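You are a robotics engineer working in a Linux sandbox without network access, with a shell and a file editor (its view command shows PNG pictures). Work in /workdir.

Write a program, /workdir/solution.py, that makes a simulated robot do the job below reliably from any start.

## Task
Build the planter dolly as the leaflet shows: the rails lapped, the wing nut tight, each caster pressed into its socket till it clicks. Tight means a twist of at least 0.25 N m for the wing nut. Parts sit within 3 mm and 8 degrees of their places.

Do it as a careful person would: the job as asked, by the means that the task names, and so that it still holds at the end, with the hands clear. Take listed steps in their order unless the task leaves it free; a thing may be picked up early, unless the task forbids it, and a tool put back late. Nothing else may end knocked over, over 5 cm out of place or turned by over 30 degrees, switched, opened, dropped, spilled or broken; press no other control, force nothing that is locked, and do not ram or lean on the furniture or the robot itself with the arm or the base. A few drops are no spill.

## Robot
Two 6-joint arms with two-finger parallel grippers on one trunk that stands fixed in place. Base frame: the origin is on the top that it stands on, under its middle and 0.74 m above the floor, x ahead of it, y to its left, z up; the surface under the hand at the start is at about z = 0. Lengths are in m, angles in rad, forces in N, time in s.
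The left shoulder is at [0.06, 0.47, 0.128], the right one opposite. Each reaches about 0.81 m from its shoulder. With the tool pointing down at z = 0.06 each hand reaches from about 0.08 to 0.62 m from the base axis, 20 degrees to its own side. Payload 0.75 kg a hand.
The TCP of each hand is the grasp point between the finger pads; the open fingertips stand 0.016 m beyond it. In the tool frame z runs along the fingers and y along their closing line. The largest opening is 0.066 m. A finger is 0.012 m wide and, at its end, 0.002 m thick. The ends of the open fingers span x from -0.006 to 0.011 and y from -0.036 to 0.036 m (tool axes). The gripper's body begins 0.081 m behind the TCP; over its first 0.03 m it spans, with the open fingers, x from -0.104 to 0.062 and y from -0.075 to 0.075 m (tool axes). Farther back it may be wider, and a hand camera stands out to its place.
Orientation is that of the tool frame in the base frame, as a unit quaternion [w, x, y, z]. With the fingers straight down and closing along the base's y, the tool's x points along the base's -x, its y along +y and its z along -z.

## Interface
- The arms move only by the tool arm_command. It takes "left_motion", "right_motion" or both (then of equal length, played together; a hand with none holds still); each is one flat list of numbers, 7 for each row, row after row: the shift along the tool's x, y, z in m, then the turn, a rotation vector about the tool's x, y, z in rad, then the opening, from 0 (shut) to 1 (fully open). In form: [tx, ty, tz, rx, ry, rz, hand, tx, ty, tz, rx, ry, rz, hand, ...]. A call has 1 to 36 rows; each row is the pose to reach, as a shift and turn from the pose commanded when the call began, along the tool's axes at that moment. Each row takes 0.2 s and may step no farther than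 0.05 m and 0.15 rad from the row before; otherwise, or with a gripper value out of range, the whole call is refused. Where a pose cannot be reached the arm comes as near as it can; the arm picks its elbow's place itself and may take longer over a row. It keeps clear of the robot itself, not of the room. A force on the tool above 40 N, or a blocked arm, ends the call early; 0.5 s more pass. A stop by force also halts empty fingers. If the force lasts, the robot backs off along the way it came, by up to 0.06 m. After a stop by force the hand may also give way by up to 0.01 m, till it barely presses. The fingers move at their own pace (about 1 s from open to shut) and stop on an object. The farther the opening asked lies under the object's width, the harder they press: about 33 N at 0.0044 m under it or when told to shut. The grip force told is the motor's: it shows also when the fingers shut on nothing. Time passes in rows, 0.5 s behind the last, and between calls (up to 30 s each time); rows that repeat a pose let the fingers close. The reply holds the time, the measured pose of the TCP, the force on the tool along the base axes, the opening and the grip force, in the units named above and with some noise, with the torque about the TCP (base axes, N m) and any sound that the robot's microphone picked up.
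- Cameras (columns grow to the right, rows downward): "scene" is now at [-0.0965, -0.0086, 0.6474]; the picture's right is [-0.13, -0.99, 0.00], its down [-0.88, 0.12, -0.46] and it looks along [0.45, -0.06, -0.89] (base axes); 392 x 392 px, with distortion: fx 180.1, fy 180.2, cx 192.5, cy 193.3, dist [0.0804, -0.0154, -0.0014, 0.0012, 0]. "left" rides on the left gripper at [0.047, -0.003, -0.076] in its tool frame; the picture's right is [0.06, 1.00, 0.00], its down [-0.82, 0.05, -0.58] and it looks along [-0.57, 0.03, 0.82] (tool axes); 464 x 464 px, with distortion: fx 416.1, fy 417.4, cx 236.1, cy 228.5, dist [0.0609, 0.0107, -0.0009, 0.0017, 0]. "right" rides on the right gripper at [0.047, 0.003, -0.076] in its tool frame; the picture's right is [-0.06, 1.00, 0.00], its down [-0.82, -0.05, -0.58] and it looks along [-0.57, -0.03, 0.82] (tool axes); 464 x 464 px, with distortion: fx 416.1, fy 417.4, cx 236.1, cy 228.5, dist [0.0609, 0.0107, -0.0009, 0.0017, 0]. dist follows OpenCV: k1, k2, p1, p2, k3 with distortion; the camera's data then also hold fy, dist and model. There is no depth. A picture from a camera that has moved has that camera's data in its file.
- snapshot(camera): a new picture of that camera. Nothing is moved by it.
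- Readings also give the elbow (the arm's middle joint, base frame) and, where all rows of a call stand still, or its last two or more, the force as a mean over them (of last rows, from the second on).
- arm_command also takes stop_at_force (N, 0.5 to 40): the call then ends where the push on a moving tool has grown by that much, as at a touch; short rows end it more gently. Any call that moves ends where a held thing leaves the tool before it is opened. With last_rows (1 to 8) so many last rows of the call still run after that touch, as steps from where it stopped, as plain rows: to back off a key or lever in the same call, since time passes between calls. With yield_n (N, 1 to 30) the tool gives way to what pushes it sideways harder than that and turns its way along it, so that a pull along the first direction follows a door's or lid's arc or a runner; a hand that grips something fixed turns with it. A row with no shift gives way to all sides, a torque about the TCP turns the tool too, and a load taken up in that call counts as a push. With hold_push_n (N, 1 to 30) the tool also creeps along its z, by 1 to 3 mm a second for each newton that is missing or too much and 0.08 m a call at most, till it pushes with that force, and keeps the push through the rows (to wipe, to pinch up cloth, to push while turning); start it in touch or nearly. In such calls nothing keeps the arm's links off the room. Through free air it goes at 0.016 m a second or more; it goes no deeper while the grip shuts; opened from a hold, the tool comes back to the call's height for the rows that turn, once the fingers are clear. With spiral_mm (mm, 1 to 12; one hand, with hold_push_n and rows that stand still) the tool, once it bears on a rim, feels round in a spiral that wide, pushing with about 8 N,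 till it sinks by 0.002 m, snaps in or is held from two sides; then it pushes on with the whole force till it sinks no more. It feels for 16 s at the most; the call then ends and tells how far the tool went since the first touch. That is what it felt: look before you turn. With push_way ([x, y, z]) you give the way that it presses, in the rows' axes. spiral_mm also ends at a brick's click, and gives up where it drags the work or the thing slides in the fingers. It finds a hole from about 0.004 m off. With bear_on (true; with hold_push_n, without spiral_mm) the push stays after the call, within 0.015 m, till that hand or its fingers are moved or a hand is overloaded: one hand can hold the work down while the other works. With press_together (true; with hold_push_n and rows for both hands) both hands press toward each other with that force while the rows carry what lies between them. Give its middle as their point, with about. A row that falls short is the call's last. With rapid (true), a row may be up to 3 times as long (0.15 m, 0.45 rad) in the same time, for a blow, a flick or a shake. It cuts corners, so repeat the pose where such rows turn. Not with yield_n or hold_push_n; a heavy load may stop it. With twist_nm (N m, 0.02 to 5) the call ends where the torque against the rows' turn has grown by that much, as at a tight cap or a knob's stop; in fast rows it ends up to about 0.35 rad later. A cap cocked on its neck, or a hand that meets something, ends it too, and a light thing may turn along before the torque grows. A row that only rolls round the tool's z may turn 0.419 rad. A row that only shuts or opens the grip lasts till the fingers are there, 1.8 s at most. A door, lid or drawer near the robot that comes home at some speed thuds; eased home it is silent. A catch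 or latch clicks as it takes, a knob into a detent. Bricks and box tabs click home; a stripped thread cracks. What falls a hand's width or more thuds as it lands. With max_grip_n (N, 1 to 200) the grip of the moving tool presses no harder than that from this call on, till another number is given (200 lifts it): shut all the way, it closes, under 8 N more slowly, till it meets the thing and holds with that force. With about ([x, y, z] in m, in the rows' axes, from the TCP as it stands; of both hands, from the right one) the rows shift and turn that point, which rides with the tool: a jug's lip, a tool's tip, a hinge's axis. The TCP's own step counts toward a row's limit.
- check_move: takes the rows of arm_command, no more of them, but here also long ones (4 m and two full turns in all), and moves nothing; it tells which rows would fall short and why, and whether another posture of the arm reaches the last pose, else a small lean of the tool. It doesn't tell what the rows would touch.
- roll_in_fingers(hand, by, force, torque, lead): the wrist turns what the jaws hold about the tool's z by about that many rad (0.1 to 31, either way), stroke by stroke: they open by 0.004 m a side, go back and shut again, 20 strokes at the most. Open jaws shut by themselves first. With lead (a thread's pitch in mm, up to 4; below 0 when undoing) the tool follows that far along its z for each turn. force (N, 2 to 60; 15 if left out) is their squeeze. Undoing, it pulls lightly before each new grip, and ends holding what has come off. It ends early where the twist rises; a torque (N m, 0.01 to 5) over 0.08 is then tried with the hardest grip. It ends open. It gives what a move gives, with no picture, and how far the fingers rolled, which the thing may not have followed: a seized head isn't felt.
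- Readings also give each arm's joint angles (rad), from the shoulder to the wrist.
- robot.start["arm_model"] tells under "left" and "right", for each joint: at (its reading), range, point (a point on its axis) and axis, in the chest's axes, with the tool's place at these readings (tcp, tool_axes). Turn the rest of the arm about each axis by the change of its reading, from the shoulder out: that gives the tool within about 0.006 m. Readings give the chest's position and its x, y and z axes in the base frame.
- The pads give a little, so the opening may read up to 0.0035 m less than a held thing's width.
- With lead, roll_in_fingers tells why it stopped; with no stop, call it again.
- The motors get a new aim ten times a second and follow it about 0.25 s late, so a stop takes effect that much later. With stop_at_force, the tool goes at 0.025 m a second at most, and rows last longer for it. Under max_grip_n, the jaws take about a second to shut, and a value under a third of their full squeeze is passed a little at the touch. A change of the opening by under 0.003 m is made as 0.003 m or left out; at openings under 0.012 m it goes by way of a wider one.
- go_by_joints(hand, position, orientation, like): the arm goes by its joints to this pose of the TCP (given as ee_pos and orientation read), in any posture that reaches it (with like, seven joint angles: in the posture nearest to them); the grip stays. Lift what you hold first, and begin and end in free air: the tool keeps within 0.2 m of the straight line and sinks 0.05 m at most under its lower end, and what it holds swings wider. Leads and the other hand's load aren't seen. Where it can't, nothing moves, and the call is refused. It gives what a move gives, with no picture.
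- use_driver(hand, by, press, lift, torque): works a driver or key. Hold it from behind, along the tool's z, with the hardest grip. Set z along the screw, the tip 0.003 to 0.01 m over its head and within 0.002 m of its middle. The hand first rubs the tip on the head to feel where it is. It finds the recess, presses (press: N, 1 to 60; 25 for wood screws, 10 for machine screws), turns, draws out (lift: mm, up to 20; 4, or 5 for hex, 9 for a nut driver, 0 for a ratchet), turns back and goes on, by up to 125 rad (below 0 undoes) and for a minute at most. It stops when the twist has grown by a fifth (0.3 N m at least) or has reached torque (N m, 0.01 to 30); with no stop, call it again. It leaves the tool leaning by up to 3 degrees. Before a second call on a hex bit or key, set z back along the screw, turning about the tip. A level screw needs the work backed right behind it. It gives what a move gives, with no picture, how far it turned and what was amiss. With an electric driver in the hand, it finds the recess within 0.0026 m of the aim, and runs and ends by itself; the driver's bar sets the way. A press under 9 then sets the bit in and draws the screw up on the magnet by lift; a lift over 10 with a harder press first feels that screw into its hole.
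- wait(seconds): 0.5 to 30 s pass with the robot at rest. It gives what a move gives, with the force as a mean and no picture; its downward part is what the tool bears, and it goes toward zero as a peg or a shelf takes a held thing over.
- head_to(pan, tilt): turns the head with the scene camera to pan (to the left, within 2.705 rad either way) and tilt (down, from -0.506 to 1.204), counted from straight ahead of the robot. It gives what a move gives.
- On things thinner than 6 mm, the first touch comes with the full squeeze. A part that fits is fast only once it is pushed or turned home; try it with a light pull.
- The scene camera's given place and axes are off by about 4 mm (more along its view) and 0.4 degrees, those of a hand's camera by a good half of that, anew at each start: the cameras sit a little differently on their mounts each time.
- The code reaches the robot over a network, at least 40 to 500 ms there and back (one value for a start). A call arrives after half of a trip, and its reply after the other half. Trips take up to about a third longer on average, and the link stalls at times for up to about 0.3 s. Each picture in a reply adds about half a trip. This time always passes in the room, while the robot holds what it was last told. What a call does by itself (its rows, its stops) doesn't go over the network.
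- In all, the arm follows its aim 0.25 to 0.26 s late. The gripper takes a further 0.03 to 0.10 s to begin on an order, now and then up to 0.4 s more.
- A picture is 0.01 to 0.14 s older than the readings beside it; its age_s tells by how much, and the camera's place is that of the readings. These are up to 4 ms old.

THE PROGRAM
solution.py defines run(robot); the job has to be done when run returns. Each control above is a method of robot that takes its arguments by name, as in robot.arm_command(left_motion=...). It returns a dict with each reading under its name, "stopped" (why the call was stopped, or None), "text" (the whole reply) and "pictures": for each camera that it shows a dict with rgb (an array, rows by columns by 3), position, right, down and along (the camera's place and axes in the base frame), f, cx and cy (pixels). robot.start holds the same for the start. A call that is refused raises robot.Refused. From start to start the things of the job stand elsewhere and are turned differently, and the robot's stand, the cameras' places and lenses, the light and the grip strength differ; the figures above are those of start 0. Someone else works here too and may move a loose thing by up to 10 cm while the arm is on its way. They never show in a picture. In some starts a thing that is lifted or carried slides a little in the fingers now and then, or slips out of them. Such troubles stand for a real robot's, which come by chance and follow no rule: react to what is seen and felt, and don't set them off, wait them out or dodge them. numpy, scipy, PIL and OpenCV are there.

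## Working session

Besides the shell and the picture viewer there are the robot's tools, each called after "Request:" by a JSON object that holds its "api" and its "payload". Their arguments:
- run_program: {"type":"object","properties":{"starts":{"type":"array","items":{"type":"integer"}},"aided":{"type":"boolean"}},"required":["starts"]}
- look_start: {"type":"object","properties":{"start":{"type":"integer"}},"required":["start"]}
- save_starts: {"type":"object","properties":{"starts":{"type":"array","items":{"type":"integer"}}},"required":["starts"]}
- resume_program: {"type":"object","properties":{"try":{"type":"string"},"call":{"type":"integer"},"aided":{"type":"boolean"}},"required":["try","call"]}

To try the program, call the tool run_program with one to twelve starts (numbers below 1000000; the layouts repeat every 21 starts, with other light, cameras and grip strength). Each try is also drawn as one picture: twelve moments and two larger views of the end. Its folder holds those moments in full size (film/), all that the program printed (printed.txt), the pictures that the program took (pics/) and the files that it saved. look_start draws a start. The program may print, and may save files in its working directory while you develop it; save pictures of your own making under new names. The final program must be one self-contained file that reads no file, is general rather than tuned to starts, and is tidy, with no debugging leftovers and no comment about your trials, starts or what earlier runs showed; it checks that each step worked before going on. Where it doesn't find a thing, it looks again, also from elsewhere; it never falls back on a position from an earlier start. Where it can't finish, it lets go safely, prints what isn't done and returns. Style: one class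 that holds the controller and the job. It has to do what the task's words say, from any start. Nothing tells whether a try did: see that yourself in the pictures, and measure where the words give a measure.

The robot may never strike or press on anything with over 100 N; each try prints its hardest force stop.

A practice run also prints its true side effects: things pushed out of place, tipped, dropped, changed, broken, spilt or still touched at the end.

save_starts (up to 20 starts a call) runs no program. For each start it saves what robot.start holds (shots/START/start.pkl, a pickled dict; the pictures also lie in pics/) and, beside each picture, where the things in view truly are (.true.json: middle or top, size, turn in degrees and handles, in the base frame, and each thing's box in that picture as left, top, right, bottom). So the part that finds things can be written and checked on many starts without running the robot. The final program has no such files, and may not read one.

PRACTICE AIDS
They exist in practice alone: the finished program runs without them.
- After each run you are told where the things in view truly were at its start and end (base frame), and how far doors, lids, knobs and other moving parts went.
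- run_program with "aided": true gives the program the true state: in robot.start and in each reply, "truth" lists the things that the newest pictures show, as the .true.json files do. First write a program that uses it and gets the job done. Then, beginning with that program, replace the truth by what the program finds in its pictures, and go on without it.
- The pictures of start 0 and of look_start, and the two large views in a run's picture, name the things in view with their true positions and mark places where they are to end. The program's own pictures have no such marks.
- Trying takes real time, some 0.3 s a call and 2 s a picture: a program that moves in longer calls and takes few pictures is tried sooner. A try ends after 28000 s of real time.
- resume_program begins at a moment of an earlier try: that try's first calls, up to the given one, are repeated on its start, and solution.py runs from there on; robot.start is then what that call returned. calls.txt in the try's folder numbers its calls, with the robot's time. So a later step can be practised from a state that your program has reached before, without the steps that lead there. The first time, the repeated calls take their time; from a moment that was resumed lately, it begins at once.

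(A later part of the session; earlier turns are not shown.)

```bash
cd /workdir; cat src/34*.py src/40*.py src/42*.py src/50*.py
```

```text
# ---------------------------------------------------------------- finding things

WORK_AREA = np.array([[-0.04, -0.76], [0.76, 0.76]])
CLOSE_SPREAD, SEATED_SPREAD = (0.004, 0.004, 0.0005, 0.001, 0.001, 0.04), (0.004, 0.004, 0.004, 0.02, 0.02, 0.2)
FLAT_SPREAD, FREE_SPREAD = (0.01, 0.01, 0.0006, 0.003, 0.003, 0.2), (0.008, 0.008, 0.008, 0.25, 0.25, 0.2)


def classify(view, tints):
    """Adds to the view which pixels may show the table, grey parts, wood or an orange socket.

    Colours count from the blue table top's. tints collects how that looks to this camera, for views with little of it.
    """
    red, green, blue = cv2.split(np.log(cv2.GaussianBlur(view.rgb.astype(np.float32), (0, 0), 0.8) + 8))
    warmth, redness = red - blue, red - green
    table = view.free & (np.abs(warmth - np.percentile(warmth[view.free], 20)) < 0.1)
    tints.append((np.median(warmth[table]), np.median(redness[table])))
    usual = np.median(tints[:30], axis=0)
    tint = tints[-1] if abs(tints[-1][0] - usual[0]) < 0.1 else np.float32(usual)
    warmth, redness = warmth - tint[0], redness - tint[1]
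    brightest = view.rgb.max(2)
    glare = brightest > 245
    orange = (warmth > np.where(glare, 0.75, 0.85)) & (redness > np.where(glare, 0.33, 0.47))
    wood = (warmth > np.where(glare, 0.18, 0.4)) & ((warmth < 1.1) | (redness < np.where(glare, 0.45, 0.62)))
    view.colours = {TABLE: warmth < 0.13, GREY: (warmth >= 0.13) & (warmth < 0.42), WOOD: wood, ORANGE: orange}
    view.warmth, view.hue = warmth, redness - 0.45 * warmth


def outline_in(view, item):
    return silhouette(view, item.kind.shape.solids, inverse(view.pose) @ item.pose)


def unexplained(view, things):
    """The weight of each pixel as a sign of something new: none where a known thing accounts for it."""
    weight = view.free.astype(np.float32)
    for item in things:
        covers = cv2.dilate(outline_in(view, item), disc(2)) > 0
        if item.kind.colour is None or item.kind is LEAFLET:
            weight[covers] = 0
        else:
            weight[covers & view.colours[item.kind.colour]] = -0.3
    return np.where(view.free, weight, 0)


def overhead(views, weights, colour, height, area, cell):
    """Seen from above at this height: +1 where the views agree on the colour, -1 where none shows it."""
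    size = np.ceil((area[1] - area[0]) / cell).astype(int)
    total = np.zeros((*size, 2), np.float32)
    for view, weight in zip(views, weights):
        layers = np.dstack([np.where(view.colours[colour], weight, -np.abs(weight)), np.abs(weight)])
        total += cv2.warpPerspective(layers, table_to_picture(view, area[0], cell, height), size[::-1],
                                     flags=cv2.INTER_LINEAR | cv2.WARP_INVERSE_MAP)
    return total[..., 0] / np.maximum(total[..., 1], 0.8)


def table_area(views):
    """The part of the work area that the table top covers."""
    bare = overhead(views, [np.float32(view.free) for view in views], TABLE, 0, WORK_AREA, 4 * MM) > 0.5
    columns = np.flatnonzero(bare.mean(0) > 0.15)[[0, -1]]
    return np.c_[WORK_AREA[:, 0], WORK_AREA[0, 1] + columns * 4 * MM]


def footprint(model, pose, cell, half):
    """A shape seen from above, in a square of cells round the origin."""
    mask = np.zeros((2 * half + 1, 2 * half + 1), np.uint8)
    for part in model.solids:
        corners = (apply(pose, part.corners)[:, 1::-1] / cell + half) * 16
        cv2.fillConvexPoly(mask, cv2.convexHull(np.rint(corners).astype(np.int32)), 1, shift=4)
    return mask


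def proposals(of_kind, views, weights, area, floor):
    """The poses, resting at the height floor, at which a kind's footprint best matches its colour."""
    model = of_kind.shape
    cell = max(1.5 * MM, model.radius / 38)
    half = math.ceil(model.radius / cell) + 4
    found = []
    for way in of_kind.rests:
        middle = apply(way.pose, model.middle)
        level = 0 if of_kind is LEAFLET else middle[2] * (1 if of_kind.colour == GREY else 1.5)
        signs = overhead(views, weights, of_kind.colour, floor + level, area, cell)
        if signs.max() < 0.3:
            continue
        yaws = np.linspace(0, way.period, max(1, round(way.period * model.radius / cell / 3)), endpoint=False)
        poses = [frame(rz(yaw)) @ shifted(way.pose, -middle * [1, 1, 0]) for yaw in yaws]
        best, choice = np.full(signs.shape, -1, np.float32), np.zeros(signs.shape, int)
        for k, pose in enumerate(poses):
            inner = footprint(model, pose, cell, half)
            border = cv2.dilate(inner, disc(4)) - cv2.dilate(inner, disc(1))
            stamp = inner / inner.sum() - 0.35 * border / border.sum()
            match = cv2.filter2D(signs, -1, stamp, borderType=cv2.BORDER_CONSTANT)
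            choice[match > best] = k
            best = np.maximum(best, match)
        for row, column in zip(*np.nonzero((best >= cv2.dilate(best, disc(3))) & (best > 0.3))):
            place = np.r_[area[0] + cell * np.array([row, column]), floor]
            found.append((best[row, column], shifted(poses[choice[row, column]], place)))
    return sorted(found, key=lambda pair: -pair[0])[:12]


def facing(views, item):
    """The views that show a good part of this thing, best first."""
    points = apply(item.pose, item.kind.shape.skin[::7])
    shares = [in_picture(view, apply(inverse(view.pose), points)).mean() for view in views]
    merit = [share / np.linalg.norm(view.pose[:3, 3] - middle_of(item)) for share, view in zip(shares, views)]
    return [views[k] for k in np.argsort(merit)[::-1] if shares[k] > 0.35 * max(shares) and shares[k] > 0.05]


def neighbours(item, things, reach=0.06):
    return [other for other in things if other is not item and np.linalg.norm(middle_of(other) - middle_of(item))
            < other.kind.shape.radius + item.kind.shape.radius + reach]


def colour_match(item, views, weights):
    """The share of a thing's outline that has its colour in these views, and how well its hue suits it."""
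    right = wrong = hue = 0
    for view, weight in zip(views, weights):
        inside = cv2.erode(outline_in(view, item), disc(1)) > 0
        hits = inside & view.colours[item.kind.colour] & (weight > 0)
        right, hue = right + hits.sum(), hue + view.hue[hits].sum()
        wrong += np.abs(weight[inside & ~hits]).sum()
    return right / (right + wrong + 20), item.kind.hue * hue / (right + 1)


def examined(item, views, things, weights):
    """Fits a proposed thing to the views and returns how well it is borne out by edges and colour."""
    chosen = facing(views, item)[:4]
    others = neighbours(item, things)
    flat = max((fit(item.kind.shape, item.pose, chosen, frame(place=middle_of(item)), FLAT_SPREAD, others, reach)
                for reach in ((10, 22) if item.kind.colour == WOOD else (10,))), key=lambda found: found.score)
    item.pose, score = flat.pose, flat.score
    if len(chosen) > 1 and item.kind is not LEAFLET:
        free = fit(item.kind.shape, item.pose, chosen, frame(place=middle_of(item)), FREE_SPREAD, others)
        if free.score > score + 0.08 and apply(free.pose, item.kind.shape.corners)[:, 2].min() > -2 * MM:
            item.pose, score = free.pose, free.score - 0.04
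    share, hue = colour_match(item, chosen, [w for view in chosen for v, w in zip(views, weights) if v is view])
    return score * min(1.0, share / 0.7) ** 2 + hue


def candidates(of_kind, count, views, things, weights, area):
    """Likely things of a kind, on the table or on top of the wooden things."""
    floors = [(area, 0.0)]
    for item in things if of_kind.name in GRASPS else ():
        corners = apply(item.pose, item.kind.shape.corners)
        span = np.array([corners.min(0)[:2] - of_kind.shape.radius, corners.max(0)[:2] + of_kind.shape.radius])
        if item.kind.colour == WOOD:
            floors.append((span, item.pose[2, 3] + (36 if item.kind is CASTER_BLOCK else 26) * MM))
    places = [pair for span, floor in floors for pair in proposals(of_kind, views, weights, span, floor)]
    return [thing(of_kind, pose) for _, pose in sorted(places, key=lambda pair: -pair[0])[:count]]


def discover(kinds, views, things, area, last_seen=()):
    """Looks in the views, also where they last were, for the things of these kinds that are not among the known."""
    weights = [unexplained(view, things) for view in views]
    missing = {k.name: k.count - sum(item.kind is k for item in things) for k in kinds}
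    tried = [item for k in kinds if missing[k.name]
             for item in candidates(k, 3 * missing[k.name] + 3, views, things, weights, area)]
    tried += [thing(item.kind, item.pose) for item in last_seen if missing.get(item.kind.name)]
    merits = [examined(item, views, things, weights) for item in tried]
    found = []
    for merit, item in sorted(zip(merits, tried), key=lambda pair: -pair[0]):
        if merit > 0.25 and missing[item.kind.name]:
            if (height_map(found)[cell_of(apply(item.pose, item.kind.shape.skin))] > 0).mean() < 0.3:
                found.append(item)
                missing[item.kind.name] -= 1
    return found


# ---------------------------------------------------------------- the gripper's room

GRIPPER_BODY = gripper_body()
BODY_POINTS = skin(GRIPPER_BODY, 20 * MM)
SHUT_FINGER_POINTS = skin([finger_solid(1, 0)], 6 * MM)
BALL = solid(40 * unit(np.array([d for d in itertools.product((-1, 0, 1), repeat=3) if any(d)], float)) * 1.4)


def gripper_points(width):
    finger = SHUT_FINGER_POINTS + [0, width / 2, 0]
    return np.r_[finger, finger * [1, -1, 1], BODY_POINTS]


def row_count(hand, start, end, stride):
    """How many rows a move between two sets of joint angles takes."""
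    poses = [forward(hand, q) for q in np.linspace(start, end, 7)]
    distance, angle = np.max([apart(a, b) for a, b in itertools.pairwise(poses)], axis=0) * 6
    return max(1, math.ceil(max(distance / stride, angle / 0.135)))


# ---------------------------------------------------------------- grasps

FINGERTIP = 16 * MM
ACROSS_X, ACROSS_Y, ACROSS_Z = rz(-90 * DEG), np.eye(3), rx(90 * DEG)


def pinches(point, across, width, angles, reaches, pad=4, cost=0.0, early=0):
    """Tool poses in a part's frame that pinch it at a point (mm), closing along the y axis of the turn across.

    angles: how far the tool leans, about that axis, from pointing down that turn's z; reaches: how far the
    fingertips go past the point; pad: where the point lies along the tool's x; early: how far above its
    seat the part has to be let go.
    """
    grasps = []
    for angle, flip, reach in itertools.product(angles, (0, math.pi), reaches):
        turn = across @ ry(angle * DEG) @ TOOL_DOWN @ rz(flip)
        spot = np.array([pad * MM, 0, FINGERTIP - reach * MM])
        grasps.append(Record(pose=frame(turn, np.array(point) * MM - turn @ spot), spot=spot, width=width * MM,
                             cost=cost + 0.1 * (max(reaches) - reach), early=early * MM))
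    return grasps


def rail_grasps(places, cost):
    """Across the rail; a grasp costs more the farther off the middle it is, or if the camera faces away from it."""
    grasps = []
    for x, side in itertools.product(places, (1, -1)):
        for grasp in pinches((side * x, 0, 13), ACROSS_Y, 45, range(-30, 31, 10), (9,), cost=cost + x / 50):
            grasp.cost += 3.0 * (side * grasp.pose[0, 0] < 0)
            grasps.append(grasp)
    return grasps


def both_ways(*angles):
    return [sign * angle for angle in angles for sign in (1, -1)]


TIPPED = [0, *both_ways(20, 35, 40, 45, 50, 55, 60, 75, 90, 105, 120, 135, 160)]
STEEP = both_ways(70, 90, 110)
GRASPS = {
    BOLT_RAIL.name: rail_grasps((34, 50, 70), 0),
    CROSS_RAIL.name: rail_grasps((42, 55, 75), 8)
    + pinches((0, 0, 23.2), ACROSS_Y, 45, (0, -10, 10), (3,), pad=4.75, early=10),
    SOCKET.name: pinches((0, 0, 26), ACROSS_X, 24, range(-180, 180, 10), (4.5,))
    + pinches((0, 0, 9), ACROSS_X, 15, both_ways(120, 135, 145, 170), (4.5,), cost=2),
    NUT.name: pinches((0, 0, 16.3), ACROSS_X, 41, TIPPED, (5, 3.5))
    + pinches((0, 0, 16.3), ACROSS_X, 41, both_ways(120), (2,), cost=3)
    + pinches((0, 0, 6.3), ACROSS_Z, 12.6, (0, 180), (3,), pad=4.75, cost=2),
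    CASTER.name: pinches(AXLE, ACROSS_X, 46, TIPPED, (5.5,))
    + pinches(AXLE, ry(30 * DEG) @ ACROSS_X, 46, STEEP, (5.5,), cost=1)
    + pinches(AXLE, ry(60 * DEG) @ ACROSS_X, 46, STEEP, (5.5,), cost=1.5)
    + [grasp for tread in (-55, -20, 15, 50, 85) for grasp in
       pinches(ry(tread * DEG) @ UP * 18 + AXLE, ACROSS_Y, 19, (tread - 15, tread, tread + 15), (4.5,), cost=1)]
    + [grasp for roll in (0, -22, 22) for place, angles in ((-11, both_ways(110)), (-18.5, STEEP))
       for grasp in pinches((0, 0, place), rz(roll * DEG) @ ACROSS_X, 7.8, angles, (4.5,), pad=4.75, cost=3 - place / 9)],
}
NUT_TURNING = pinches((0, 0, 10.5), rz(-19 * DEG), 18, (0,), (4,), pad=0.5)


def pokes(point, width):
    """Tool poses that set the fingertips, this far apart, down on a point of a part."""
    return [grasp for k in range(6) for grasp in pinches(point, rz(k * 30 * DEG), width, (0,), (0,))]


PRESSES = {CROSS_RAIL.name: [g for x in (-18, 18) for g in pinches((x, 0, 26), ACROSS_X, 0, (0,), (0,))],
           SOCKET.name: pokes((0, 0, 31), 14), CASTER.name: pokes((12, 0, 58), 0)}


def entry(tip, travel, safe):
    """How a part goes in (mm): its leading point's z, that point's way from mouth to seat, and how far it
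    must be in before the hand may let go."""
    return Record(tip=np.array([0, 0, tip * MM]), travel=travel * MM, safe=safe * MM)


ENTRIES = {CROSS_RAIL.name: entry(13, 27, 15.8), NUT.name: entry(0, 14, 2), SOCKET.name: entry(0, 19, 6),
           CASTER.name: entry(-25.2, 25.2, 8)}


def spun(pose, count=24):
    """A pose turned in even steps about its own z."""
    return [pose @ frame(rz(k * 2 * math.pi / count)) for k in range(count)]


def same_looking(item):
    """The poses in which a part would look as it does now."""
    return spun(item.pose) if item.kind is SOCKET else [item.pose]


def one_of_each(ways):
    """Of ways sorted by cost, the cheapest for each hand and grasp."""
    return sorted({(way.hand, id(way.grasp)): way for way in ways[::-1]}.values(), key=lambda way: way.cost)


def strain(q):
    """How awkward a posture is: it grows near the joints' limits."""
    return 2 * np.exp(-np.minimum(q - JOINT_LOW, JOINT_HIGH - q) / 0.15).sum()


GRIP_SPREAD = (0.004, 0.001, 0.004, 0.05, 0.08, 0.05)
SLIPS = [(0, 0, 0, roll, 0, yaw) for roll, yaw in ((0, 0), *itertools.product(both_ways(0.07), repeat=2))]
SLIPS += [(x, 0, z, 0, swing, 0) for swing in (0, *both_ways(0.15, 0.3, 0.5))
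          for z in (0, 0.005, -0.005, 0.01) for x in (0, 0.005, -0.005)]
TOUCH_FORCE, SEAT_TOLERANCE, CREEP = 7, 3.5 * MM, np.array([0.85, 1, 0.85, 1, 1, 1])
RETRIES = [(0, 0, 0)] * 3 + [(1, 0, 1), (-1, 0, -1), (0, 1, 0), (0, -1, 0), (0, 0, 0)]
JAW_GAP, BACK_OFF, HOVER, GRIP_TOLERANCE = 7 * MM, 55 * MM, 45 * MM, 5 * MM
SITE_MARGIN, LAYOVER_COST, SETBACKS = 12 * MM, 3.0, 6
LAPPED = frame(rz(90 * DEG))
RAILS, STEPS = (BOLT_RAIL, CROSS_RAIL), (CROSS_RAIL, NUT, SOCKET, CASTER)
NUT_PITCH, NUT_SWING, NUT_TWIST, STROKE_END = 1.25 * MM, 56 * MM, 0.4, 2.6


class DollyBuilder:
    """The robot's controller, its picture of the table, and the job."""

    def __init__(self, robot):
        self.robot = robot
        self.arms = {hand: Record(play=np.zeros(6), opening=1.0, correction=np.zeros(18), base=np.eye(4),
                                  tints=[], held=None, grasp=None, grip=None) for hand in HANDS}
        self.clicked = False
        self.read(robot.start)
        for hand, arm in self.arms.items():
            arm.given_mount = arm.mount = inverse(forward(hand, arm.q)) @ undistorted(robot.start['pictures'][hand]).pose
        self.robot_parts = [thing(MAST, np.eye(4))]
        self.robot_parts += [thing(ARM_BASE, frame(place=SHOULDER[hand] * [1, 1, 0])) for hand in HANDS]
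        self.things = [thing(UNSEEN, np.eye(4))]
        self.area = self.site = None
        self.mishaps = Counter()

    # ------------------------------------------------------------ moving

    def read(self, reply):
        self.reply = reply
        self.clicked |= any(sound in str(reply.get('heard')) for sound in ('snap', 'click'))
        for hand, arm in self.arms.items():
            q = np.delete(reply[f'{hand}_joint angles'], 2) * READING_SIGN[hand]
            arm.q = nearby_joints(hand, q, frame(forward(hand, q)[:3, :3], reply[f'{hand}_ee_pos']))
            arm.width = reply[f'{hand}_width']
        return reply

    def tool(self, hand, q=None):
        """The tool's true pose, now or at these joint readings."""
        arm = self.arms[hand]
        return arm.base @ forward(hand, (arm.q if q is None else q) + arm.correction[:6])

    def joints(self, hand, pose, spare=0.0):
        """The joint readings at which the tool truly has this pose; None if that is out of range."""
        arm = self.arms[hand]
        q = backward(hand, inverse(arm.base) @ pose)
        if q is None:
            return None
        q -= arm.correction[:6]
        return q if (q > JOINT_LOW + spare).all() and (q < JOINT_HIGH - spare).all() else None

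    def send(self, hand, poses, **options):
        """Plays rows that are given as poses in the frame of the commanded tool."""
        arm = self.arms[hand]
        rows = [float(value) for pose in poses for value in (*to_twist(pose), arm.opening)]
        self.read(self.robot.arm_command(**{f'{hand}_motion': rows}, **options))
        if arm.held and abs(arm.width - arm.grasp.width) > GRIP_TOLERANCE:
            lost, arm.held = arm.held, None
            lost.pose = lost.pose if lost.built else self.tool(hand) @ arm.grip
            raise RuntimeError(f'the {lost.kind.name} slipped out of the fingers')

    def follow(self, hand, path, stride=0.035, slack=1.0, **options):
        """Moves through joint waypoints, leading each joint by its sag and its friction. False if it was stopped."""
        arm = self.arms[hand]
        q, command = arm.q, arm.q + sag(hand, arm.q) + arm.play
        origin, steps, play = command, [], arm.play
        for goal in path:
            ahead = np.where(np.abs(goal - q) > 0.001, JOINT_PLAY * np.sign(goal - q), play if steps else 0)
            ahead = play + (ahead - play) * slack
            start, end = q + sag(hand, q) + ahead, goal + sag(hand, goal) + ahead
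            if np.abs(start - command).max() > 0.004:
                steps.append((start, q))
            count = row_count(hand, start, end, stride)
            steps += [(start + (end - start) * k / count, q + (goal - q) * k / count) for k in range(1, count + 1)]
            q, command, play = goal, end, ahead
        for first in range(0, len(steps), 36):
            chunk, into = steps[first:first + 36], inverse(forward(hand, origin))
            before = steps[max(first + len(chunk) - 3, 0)][1] if len(steps) > 3 else arm.q
            self.send(hand, [into @ forward(hand, row) for row, _ in chunk], **options)
            origin = chunk[-1][0]
            if self.reply['stopped']:
                arm.play = np.zeros(6)
                return False
        moved = np.abs(arm.q - before) > 0.0015
        arm.play = np.where(moved & ((arm.q - before) * (q - before) > 0), JOINT_PLAY * np.sign(q - before),
                            np.clip(origin - arm.q - sag(hand, arm.q), -JOINT_PLAY, JOINT_PLAY))
        return True

    def line(self, hand, start, end, step=0.012):
        """Joint waypoints along a straight line between two tool poses; None if it leaves the arm's range."""
        twist = to_twist(inverse(start) @ end)
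        count = math.ceil(max(np.linalg.norm(twist[:3]) / step, np.linalg.norm(twist[3:]) / 0.1, 1))
        path = [self.joints(hand, start @ from_twist(twist * k / count), -0.04) for k in range(1, count + 1)]
        return None if any(q is None for q in path) else path

    def glide(self, hand, pose, **options):
        path = self.line(hand, self.tool(hand), pose)
        if path is None:
            raise RuntimeError(f'the {hand} arm cannot move straight there')
        return self.follow(hand, path, **options)

    def nudge(self, hand, point, target, **options):
        """Brings a point of the tool frame a short way to the target with the wrist held still; returns its miss."""
        q = self.arms[hand].q.copy()
        _, points, axes = arm_chain(hand, q)
        for _ in range(2):
            place = apply(self.tool(hand, q), point)
            q[:3] += np.linalg.solve(np.cross(axes[:3], place - points[:3]).T, target - place)
        self.follow(hand, [q], **options)
        return apply(self.tool(hand), point) - target

    def settle(self, hand, point, target, tolerance, tries=4):
        """Takes out the miss between a point of the tool frame and the target; returns what is left of it."""
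        miss = apply(self.tool(hand), point) - target
        for _ in range(tries):
            if np.linalg.norm(miss * [1, 1, 0.6]) < tolerance:
                break
            miss = self.nudge(hand, point, target, slack=0.85)
            self.note('settle', miss * 1000)
        return np.linalg.norm(miss)

    def bear(self, hand, force, turn=0.0, stride=0.3, **options):
        """Presses straight down with the blocked tool, and then turns it about its axis."""
        arm = self.arms[hand]
        rest = arm.q + sag(hand, arm.q)
        start, end = rest + arm.play, rest + bearing(hand, arm.q, force)
        end[5] = start[5]
        steps = [*np.linspace(start, end, math.ceil(np.abs(end - start).max() / 0.01) + 1)[1:]]
        steps += [*np.linspace(end, end + np.eye(6)[5] * turn, math.ceil(turn / stride) + 2)[1:]]
        self.send(hand, [inverse(forward(hand, start)) @ forward(hand, row) for row in steps], **options)
        arm.play = np.zeros(6) if self.reply['stopped'] else steps[-1] - arm.q - sag(hand, arm.q)

    def relax(self, hand):
        """Takes the commands back to where the joints are, so that the tool presses on nothing."""
        self.follow(hand, [self.arms[hand].q])

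    def ease(self, hand, height):
        """Raises the command of a blocked tool so that it bears on nothing any more."""
        self.send(hand, [frame(place=self.tool(hand)[2, :3] * height)])

    def set_jaws(self, hand, width):
        self.arms[hand].opening = opening_for(width)
        self.send(hand, [np.eye(4)])

    def terrain(self, without=()):
        return height_map([item for item in self.things + self.robot_parts
                           if not any(item is other for other in [*without, *(a.held for a in self.arms.values())])])

    def moving_points(self, hand):
        """Points on the gripper and on what it holds, in the tool frame."""
        arm = self.arms[hand]
        points = gripper_points(arm.width)
        return np.r_[points, apply(arm.grip, arm.held.kind.shape.skin)] if arm.held else points

    def raised(self, hand, q, level, points):
        """Waypoints that lift the tool till its lowest point is at this level, drawing it in where the reach ends."""
        pose = self.tool(hand, q)
        rise = level - apply(pose, points)[:, 2].min()
        if rise < 3 * MM:
            return [q]
        inward = unit((SHOULDER[hand] - pose[:3, 3]) * [1, 1, 0])
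        for pull in (0, 0.1, 0.25, 0.5, -0.25):
            path = self.line(hand, pose, shifted(pose, rise * (UP + pull * inward)), 0.03)
            if path:
                return [q, *path]
        return None

    def route(self, hand, start, goal, heights):
        """The lowest way between these joint angles that stays well over the heights; empty if there is none."""
        points = self.moving_points(hand)
        for level in (0.05, 0.08, 0.12, 0.16, 0.22):
            up, down = (self.raised(hand, q, level, points) for q in (start, goal))
            if up and down:
                count = 2 * row_count(hand, up[-1], down[-1], 0.03)
                across = np.linspace(up[-1], down[-1], count + 1)
                if all(headroom(heights, apply(self.tool(hand, q), points)) > 14 * MM for q in across[1:-1]):
                    return up[1:] + down[::-1]
        return []

    def routes(self, hand, goal):
        """Ways to these joint angles: straight or by a detour, with ever less room beside them."""
        ends, heights = (self.arms[hand].q, goal), self.terrain()
        detours = [[]] + [[self.joints(hand, shifted(self.tool(hand, q), (*aside, 0.06))) for q in chosen]
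                          for aside in ((0.07, 0), (-0.07, 0), (0, 0.07), (0, -0.07), (0.15, 0))
                          for chosen in (ends[:1], ends[1:], ends)]
        detours += [[np.r_[pan * SIDE[hand], -0.2, 1.7, q[3:]] for q in ends] for pan in (-0.8, 0)]
        for margin in (14, 8, 2):
            wide = widened(heights, margin * MM)
            for stops in ([ends[0], *detour, goal] for detour in detours if all(q is not None for q in detour)):
                legs = [self.route(hand, *leg, wide) for leg in itertools.pairwise(stops)]
                if all(legs):
                    yield sum(legs, [])

    def travel(self, hand, goal):
        """Brings the arm to these joint angles through free air, with the other arm out of the way."""
        for other in HANDS:
            if other != hand and self.tool(other)[1, 3] * SIDE[other] < 0.5:
                self.park(other)
        self.go(hand, goal)

    def go(self, hand, goal):
        path = next(self.routes(hand, goal), None)
        if path is None:
            raise RuntimeError(f'there is no free way for the {hand} arm')
        if not self.follow(hand, path):
            raise RuntimeError(f'the {hand} arm was stopped on its way')

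    def park(self, hand):
        self.go(hand, self.joints(hand, frame(rz(0.6 * SIDE[hand]) @ TOOL_DOWN, (0.28, 0.62 * SIDE[hand], 0.24))))
```

```bash
cd /workdir; cat src/60*.py src/70*.py
```

```text
    # ------------------------------------------------------------ looking

    def look(self, hand):
        """A picture from this hand's camera, with the fingers and both arms masked out."""
        arm = self.arms[hand]
        view = undistorted(self.robot.snapshot(camera=hand)['pictures'][hand])
        view.hand, view.mount = hand, arm.mount
        view.q = nearby_joints(hand, arm.q, view.pose @ inverse(arm.given_mount))
        view.pose = camera_pose(view, arm.correction)
        view.tool = self.tool(hand, view.q)
        into = inverse(view.pose)
        fingers = silhouette(view, [finger_solid(side, arm.width) for side in (-1, 1)], into @ view.tool)
        covered = cv2.dilate(fingers, disc(4 if arm.correction.any() else 12))
        for other, state in self.arms.items():
            shoulder, _, elbow, wrist = arm_chain(other, state.q)[1][:4]
            links = [*np.linspace(shoulder, elbow, 8), *np.linspace(elbow, wrist, 8)[:3 if other == hand else 8]]
            for point in links:
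                if apply(into, point)[2] > 0.08:
                    covered |= silhouette(view, [BALL], into @ frame(place=point))
            if other != hand and apply(into, self.tool(other)[:3, 3])[2] > 0.05:
                parts = GRIPPER_BODY + [finger_solid(side, state.width) for side in (-1, 1)]
                covered |= silhouette(view, parts, into @ self.tool(other))
        view.free &= covered == 0
        classify(view, arm.tints)
        return view

    def viewpoints(self, hand, target, distances, leans):
        """Joint angles from which the hand's camera looks at the target, at these slants and from all round."""
        arm = self.arms[hand]
        sight = arm.mount[:3, :3] @ unit(np.array([0, -0.08, 1]))
        found = []
        for distance, lean, yaw in itertools.product(distances, leans, np.arange(24) * 15 * DEG):
            turn = rz(yaw) @ ry(math.atan2(-sight[0], sight[2]) - lean) @ TOOL_DOWN
            q = self.joints(hand, frame(turn, target - turn @ (sight * distance + arm.mount[:3, 3])), 0.08)
            if q is not None:
                found.append(q)
        return found

    def free_poses(self, hand, candidates, margin=20 * MM):
        """Those of these joint angles at which the gripper has plenty of room."""
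        wide, points = widened(self.terrain(), margin), self.moving_points(hand)
        return (q for q in candidates if headroom(wide, apply(self.tool(hand, q), points)) > margin)

    def scan(self, slant=0):
        """Pictures of the whole table, with the wrists turned a different way for each."""
        views = []
        for hand in HANDS:
            self.arms[hand].opening = 1.0
            spots = [(0.5, 0.52), (0.4, 0.66), (0.3, 0.54), (0.19, 0.62), (0.14, 0.3), (0.3, 0.32), (0.48, 0.33),
                     (0.48, 0.09), (0.3, 0.1), (0.15, 0.1), (0.32, -0.06)]
            for k, (x, y) in enumerate(spots):
                wish = np.array([0.4, -0.4, 0])[(k + slant) % 3], np.array([0, 1.5, 2.6, -1.5])[(k + slant) % 4]
                options = self.viewpoints(hand, np.array([x, y * SIDE[hand], 0]), (0.4, 0.35), (0, 12 * DEG, 24 * DEG))
                options.sort(key=lambda q: 2 * abs(q[3] - wish[0]) + abs(q[5] - wish[1] * SIDE[hand]))
                q = next(self.free_poses(hand, options), None)
                if q is not None:
                    self.travel(hand, q)
                    views.append(self.look(hand))
        return views

    def calibrate(self, views):
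        """Finds each arm's joint offsets and camera mount, and puts the views where they truly were."""
        for hand, arm in self.arms.items():
            own = [view for view in views if view.hand == hand]
            arm.mount = true_mount(own) if own else arm.mount
            for view in own:
                view.mount = arm.mount
        corrections = {hand: arm.correction for hand, arm in self.arms.items()}
        for reach, likeness, scales in ((0.09, 0.6, (30, 20, 12, 8, 5, 3, 2)), (0.006, 0.6, (2, 1.5, 1.5))):
            for view in views:
                view.specks = find_specks(view)
            matches = matching_specks(views, reach, likeness)
            if not matches:
                return False
            corrections, misses = adjusted(views, matches, corrections, np.array(scales) * MM)
            for view in views:
                view.pose = camera_pose(view, corrections[view.hand])
        for hand, arm in self.arms.items():
            arm.correction, arm.base = corrections[hand], base_error(hand, corrections[hand])
        return (misses < 2 * MM).sum() > 300

    def survey(self):
        """Finds every thing on the table; the first time, it also calibrates the arms."""
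        views, loose = [], [item for item in self.things if not item.done]
        for slant in range(3):
            views += self.scan(slant)
            if self.site is None:
                if not self.calibrate(views):
                    continue
                self.area = table_area(views)
            found = self.find_dolly(views)
            if not found and any(item.done for item in self.things):
                continue
            for kinds in SEARCHES:
                found += discover(kinds, views, found + self.robot_parts, self.area, loose)
            lacking = [k for kinds in SEARCHES for k in kinds if sum(item.kind is k for item in found) < k.count]
            if not lacking or (slant > 0 and all(k in (NUT, SOCKET, CASTER) for k in lacking)):
                for rail in (item for item in found if item.kind is BOLT_RAIL):
                    rail.built |= any(old.kind is BOLT_RAIL and old.built and apart(old.pose, rail.pose)[0] < 0.015
                                      for old in self.things)
                self.things = found
                return
        raise RuntimeError('the rails, the blocks and the leaflet could not all be found')

    def find_dolly(self, views):
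        """The lapped rails and the parts that are on them, wherever these views show them."""
        parts = [item for item in self.things if item.built]
        frames = discover([FRAME], views, self.robot_parts, self.area) if len(parts) > 1 else []
        if not frames:
            return []
        before = self.first(BOLT_RAIL).pose
        now = min(spun(frames[0].pose, 4), key=lambda pose: apart(pose, before)[1])
        self.slide(parts, before, now)
        return self.inspected(parts, views)

    def inspected(self, parts, views):
        """Refines the rails' poses by these views, and returns those of the dolly's parts that are in place."""
        in_place = []
        for item in parts:
            others = [other for other in parts if other is not item]
            if not item.done and item.kind is not BOLT_RAIL:
                seen = thing(item.kind, item.pose)
                merit = examined(seen, views, others, [unexplained(view, others).clip(0) for view in views])
                if merit < 0.25 or np.linalg.norm(middle_of(seen) - middle_of(item)) > 8 * MM:
                    continue
            if item.kind in RAILS:
                found = fit(item.kind.shape, item.pose, facing(views, item)[:4], frame(place=middle_of(item)),
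                            CLOSE_SPREAD, others)
                riders = [other for other in others if other.kind in (SOCKET, CASTER)
                          and abs((inverse(item.pose) @ other.pose)[1, 3]) < 0.02]
                self.slide([item, *riders], item.pose, found.pose)
            in_place.append(item)
        return in_place

    def views_of(self, target, distance, lean):
        """Two pictures of a place, from different sides."""
        hand = min(HANDS, key=lambda hand: np.linalg.norm(target - SHOULDER[hand]))
        options, views = self.viewpoints(hand, target, (distance,), (lean,)), []
        for _ in range(2):
            options.sort(key=lambda q: strain(q) + 0.3 * np.abs(q - self.arms[hand].q).max())
            q = next(self.free_poses(hand, options), None)
            if q is not None:
                self.travel(hand, q)
                views.append(self.look(hand))
                options = [other for other in options if apart(forward(hand, other), forward(hand, q))[1] > 70 * DEG]
        return views

    def visible_share(self, hand, q, points, besides):
        """How many of these points the hand's camera would see at these joint angles, and how nearly from above."""
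        arm, tool = self.arms[hand], self.tool(hand, q)
        camera = tool @ arm.mount
        places = apply(inverse(camera), points)
        seen = (np.abs(places[:, :2]) < 0.48 * places[:, 2:]).all(1)
        blockers = [([finger_solid(side, arm.width - 3 * MM) for side in (-1, 1)], tool)]
        blockers += [(item.kind.shape.solids, tool @ arm.grip if item is arm.held else item.pose)
                     for item in self.things if item is not besides]
        for solids, pose in blockers:
            seen &= ~hidden(solids, apply(inverse(pose), camera[:3, 3]), apply(inverse(pose), points))
        return (seen * unit(points - camera[:3, 3])[:, 2] ** 2).mean()

    def located(self, item, view, spread, centre=None, stray=0.02, swing=0.2):
        """A thing's pose as a close view shows it; None if it is not about where it is believed to be."""
        others = [other for other in neighbours(item, self.things, 0.15)
                  if not (item.kind is FRAME and other.kind in RAILS)]
        axes = frame(place=middle_of(item) if centre is None else centre)
        moves = likely_moves(edge_samples(item.kind.shape, item.pose, view, others), view, axes[:3, 3], stray, swing)
        fits = [fit(item.kind.shape, item.pose, [view], axes, spread, others, 15)]
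        fits += [fit(item.kind.shape, move @ item.pose, [view], move @ axes, spread, others, 7) for move in moves]
        found = max(fits, key=lambda found: found.score + found.weakest)
        share = colour_match(thing(item.kind, found.pose), [view], [unexplained(view, others).clip(0)])[0]
        self.note('sighted', item, view, found, share)
        return found.pose if found.score > 0.26 and found.weakest > 0.15 and share > 0.45 else None

    def confirm(self, item, view, centre=None, swing=0.2):
        """Checks that a thing is still in its place, and returns its pose as seen; the dolly moves as one."""
        if item.kind is SOCKET and abs(item.pose[2, 2]) > 0.9:
            pose = self.located(item, view, (*CLOSE_SPREAD[:5], 1e-4), centre, swing=0)
        else:
            pose = self.located(item, view, CLOSE_SPREAD, centre, swing=swing)
        if pose is None:
            item.done &= item.kind is not SOCKET
            raise RuntimeError(f'the {item.kind.name} is not where it was')
        pivot = frame(place=middle_of(item) if centre is None else centre)
        moving = [other for other in self.things if other.built] if item.built else [item]
        self.slide(moving, pivot, pose @ inverse(item.pose) @ pivot)
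        return pose

    @staticmethod
    def slide(things, before, now):
        """Moves things over the table as a frame on them has moved."""
        turn = rz(heading(now @ inverse(before)))
        motion = frame(turn, now[:3, 3] * [1, 1, 0]) @ frame(place=-before[:3, 3] * [1, 1, 0])
        for item in things:
            item.pose = motion @ item.pose

    def check_grip(self, hand, view):
        """Measures how the held part sits in the fingers, allowing for a slide or a swing between them.

        One picture tells distances poorly, so a small shift along the line of sight is mostly disregarded.
        """
        arm = self.arms[hand]
        axes = view.tool @ frame(place=arm.grasp.spot)
        local, found = inverse(axes) @ view.tool @ arm.grip, None
        for k, slip in enumerate(map(from_twist, SLIPS)):
            trial = fit(arm.held.kind.shape, axes @ slip @ local, [view], axes @ slip, GRIP_SPREAD, (), 15)
            if found is None or trial.score > found.score + 0.02:
                found = trial
            if found.score > 0.42 and k >= 13:
                break
        self.note('held', arm.held, view, found, to_twist(inverse(axes) @ found.pose @ inverse(view.tool @ arm.grip) @ axes))
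        if found.score > 0.25:
            before, now = (apply(pose, arm.held.kind.shape.middle) for pose in (axes @ local, found.pose))
            sight = unit(now - view.pose[:3, 3])
            doubtful = np.clip(0.75 * sight @ (now - before), -1.8 * MM, 1.8 * MM)
            arm.grip = inverse(view.tool) @ shifted(found.pose, -doubtful * sight)
        arm.held.pose = view.tool @ arm.grip

    def note(self, *a):
        pass

    # ------------------------------------------------------------ planning

    def rooms(self, without=(), added=()):
        """Height maps widened by ever smaller margins, each with what it costs to need no more than that."""
        heights = np.maximum(self.terrain(without), height_map(added))
        return [(widened(heights, margin * MM), cost) for margin, cost in ((12, 0), (7, 0.6), (3.5, 2.5))]

    def stance(self, hand, pose, grasp, rooms, backing):
        """Cost and joint angles for taking up this tool pose with open jaws, coming from backing; None if it cannot."""
        if pose[2, 2] > -0.55:
            return None
        q, before = (self.joints(hand, shifted(pose, share * backing), 0.02) for share in (0, 1))
        if q is None or before is None or np.abs(q - before).max() > 1:
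            return None
        points = apply(pose, gripper_points(min(grasp.width + 2 * JAW_GAP, 66 * MM)))
        for heights, cost in rooms:
            if all(headroom(heights, points + share * backing) > 1.4 * MM for share in (0, 0.3, 0.6, 1)):
                return cost + max(strain(q), strain(before)) + 4 * (1 + pose[2, 2]), q
        return None

    def stances(self, poses, grasps, rooms, picking, hands=HANDS):
        """The ways to hold a part in one of these poses, cheapest first."""
        found = []
        for grasp, pose in itertools.product(grasps, poses):
            tool = pose @ grasp.pose if picking else shifted(pose @ grasp.pose, UP * grasp.early)
            for hand in hands if tool[2, 2] < -0.55 and abs(tool[2, 1]) < 0.45 else ():
                way = self.stance(hand, tool, grasp, rooms, -tool[:3, 2] * BACK_OFF if picking else UP * HOVER)
                if way:
                    found.append(Record(hand=hand, grasp=grasp, pose=pose, q=way[1],
                                        cost=way[0] + grasp.cost / 2 + self.mishaps[hand, id(grasp)]))
        return sorted(found, key=lambda way: way.cost)

    @staticmethod
    def paired(picks, places):
        """The cheapest pick and place that use the same hand and grasp; None if there are none."""
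        pairs = [(pick, place) for pick in picks for place in places
                 if pick.hand == place.hand and pick.grasp is place.grasp]
        return min(pairs, key=lambda p: p[0].cost + p[1].cost + 0.15 * np.abs(p[0].q - p[1].q).max(), default=None)

    def free_spots(self, item, towards, teams):
        """Places on the table where a part may be put down for a while, best first; a hand of each team is to reach them."""
        taken = self.terrain([item]) > 0
        if self.site is not None:
            taken |= height_map(self.rails()) > 0
        room = cv2.distanceTransform(np.uint8(~taken), cv2.DIST_L2, 5) * MAP_CELL
        spots = np.mgrid[0.1:0.52:0.03, self.area[0, 1] + 0.1:self.area[1, 1] - 0.1:0.03].reshape(2, -1).T
        spare = room[cell_of(spots)] - min(item.kind.shape.radius, 0.05)
        cost = (np.linalg.norm(spots - middle_of(item)[:2], axis=1) + np.linalg.norm(spots - towards[:2], axis=1)
                + 12 * np.maximum(0.06 - spare, 0))
        for team in filter(None, teams):
            reach = np.min([np.linalg.norm(spots - SHOULDER[hand][:2], axis=1) for hand in team], axis=0)
            cost += np.interp(reach, (0, 0.3, 0.5, 0.6, 0.7), (0.6, 0, 0, 0.2, 1.5))
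        return [spots[k] for k in np.argsort(cost) if spare[k] > 0.02], widened(np.uint8(taken), 0.018)

    def layovers(self, item, towards, *teams):
        """Groups of resting poses for a part, one group for each free spot."""
        spots, taken = self.free_spots(item, towards, teams)
        for spot in spots:
            poses = []
            for way in item.kind.rests[:2 if item.kind is NUT else 3]:
                middle = apply(way.pose, item.kind.shape.middle) * [1, 1, 0]
                poses += [turn @ shifted(way.pose, -middle) for turn in spun(frame(place=(*spot, 0)), 12)]
            yield [pose for pose in poses if not taken[cell_of(apply(pose, item.kind.shape.skin))].any()]

    def first_legs(self, picks, pose, rooms):
        """The cheapest of these picks with the place that puts the part down in this pose; None if there is none."""
        return self.paired(picks, [way for pick in picks
                                   for way in self.stances([pose], [pick.grasp], rooms, False, [pick.hand])])

    def onward(self, item, pose, places, rooms):
        """The cheapest of these places with the pick that takes the part from this pose; None if there is none."""
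        poses = spun(pose, 12 if abs(pose[2, 2]) > 0.9 else 4) if item.kind is SOCKET else [pose]
        return self.paired([way for place in places
                            for way in self.stances(poses, [place.grasp], rooms, True, [place.hand])], places)

    def via_layover(self, item, picks, places, layovers, rooms, limit):
        """The pick and place that begin the cheapest way by a layover to one of the places, if it costs under limit."""
        best, finds = None, 0
        for poses in layovers if places else ():
            if limit < picks[0].cost + places[0].cost + LAYOVER_COST + 3 or finds > 5:
                break
            for pose in poses:
                there = self.first_legs(picks, pose, rooms)
                onward = there and self.onward(item, pose, places, rooms)
                if onward and sum(way.cost for way in there + onward) + LAYOVER_COST < limit:
                    best, limit = there, sum(way.cost for way in there + onward) + LAYOVER_COST
            finds += limit < math.inf
        return best

    def plan(self, item, goals, grasps=None, aside=False):
        """A pick and a place that bring a part to one of the goals, else to where it can better be taken from.

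        Returns the pick, the place, and whether that place is a goal.
        """
        rooms, usual = self.rooms([item]), GRASPS[item.kind.name]
        picks = self.stances(same_looking(item), usual if grasps is None else usual + grasps, rooms, True)
        places = self.stances(goals, grasps or usual, rooms, False)
        if item.kind in (SOCKET, CASTER):
            places = [way for way in places if (way.pose @ way.grasp.pose @ self.arms[way.hand].mount)[2, 2] < -0.6]
        if not picks or not (places or aside):
            raise RuntimeError(f'there is no room to {"place" if picks else "take"} the {item.kind.name}')
        direct = None if aside else self.paired(picks, places)
        limit = direct[0].cost + direct[1].cost if direct else math.inf
        picks, places = one_of_each(picks), one_of_each(places)
        teams = ({way.hand for way in ways} for ways in (picks, places))
        layovers = list(itertools.islice(self.layovers(item, goals[0][:3, 3], *teams), 60))
        for _ in range(3):
            legs = self.via_layover(item, picks, places, layovers, rooms, limit)
            if aside and not legs:
                legs = next(filter(None, (self.first_legs(picks, pose, rooms) for pose in sum(layovers, []))), None)
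            if legs or direct:
                return (*legs, False) if legs else (*direct, True)
            stepping = [pose for pose in sum(layovers[::6], []) if self.onward(item, pose, places, rooms)]
            places = one_of_each(self.stances(stepping, usual, rooms, False))
        raise RuntimeError(f'the {item.kind.name} cannot be brought any nearer')

    def sites(self):
        """Poses for the bolt rail at which the whole dolly has room and is in reach, best first."""
        rail = self.first(BOLT_RAIL)
        grid = np.mgrid[0.14:0.44:0.01, -0.36:0.37:0.01, 0:math.pi:5 * DEG].reshape(3, -1).T
        grid = np.r_[[[*rail.pose[:2, 3], heading(rail.pose)]], grid]
        along = np.linspace(-0.135, 0.135, 13)[:, None]
        way = np.c_[np.cos(grid[:, 2]), np.sin(grid[:, 2])][:, None]
        bolt, cross = (grid[:, None, :2] + along * axis for axis in (way, way[..., ::-1] * [-1, 1]))

        def gap(things, points):
            room = cv2.distanceTransform(np.uint8(height_map(things) == 0), cv2.DIST_L2, 5) * MAP_CELL
            return room[cell_of(points)].min(1) - 26 * MM

        both = np.concatenate([bolt, cross], axis=1)
        fixed = gap([item for item in self.things if item.kind.name not in GRASPS] + self.robot_parts, both)
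        reach = np.min([np.linalg.norm(both[:, [0, 6, 12, 13, 25]] - SHOULDER[hand][:2], axis=2) for hand in HANDS], 0)
        cost = 40 * np.maximum(0.035 - fixed, 0) + 25 * np.maximum(reach - 0.52, 0).sum(1) + 0.8
        cost += 2.0 * (gap([self.first(CROSS_RAIL)], bolt) < SITE_MARGIN)
        for item in self.things:
            if item.kind.name in GRASPS:
                spans = [np.maximum(np.linalg.norm(grid[:, :2] - SHOULDER[hand][:2], axis=1),
                                    np.linalg.norm((middle_of(item) - SHOULDER[hand])[:2]) - 0.05) for hand in HANDS]
                cost += np.interp(np.minimum(*spans), [0.56, 0.64], [0, 0.7])
            if item.kind in (SOCKET, NUT, CASTER):
                cost += np.interp(gap([item], both), [SITE_MARGIN, SITE_MARGIN + MM, 0.08], [0.7, 0.25, 0])
        from_mast = np.linalg.norm(both, axis=2).min(1)
        cost += 40 * np.maximum(0.17 - from_mast, 0)
        cost[0] -= 0.8
        usable = (fixed > 0.012) & (from_mast > 0.125) & (reach.max(1) < 0.575) & (reach[:, 1] < 0.56) & (reach.min(1) > 0.2)
        usable &= (both[..., 1] > self.area[0, 1] + 0.04).all(1) & (both[..., 1] < self.area[1, 1] - 0.04).all(1)
        return [frame(rz(grid[k, 2]), (*grid[k, :2], 0)) for k in np.argsort(cost) if usable[k]][:400]

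    def first(self, of_kind):
        return next((item for item in self.things if item.kind is of_kind), None)
```

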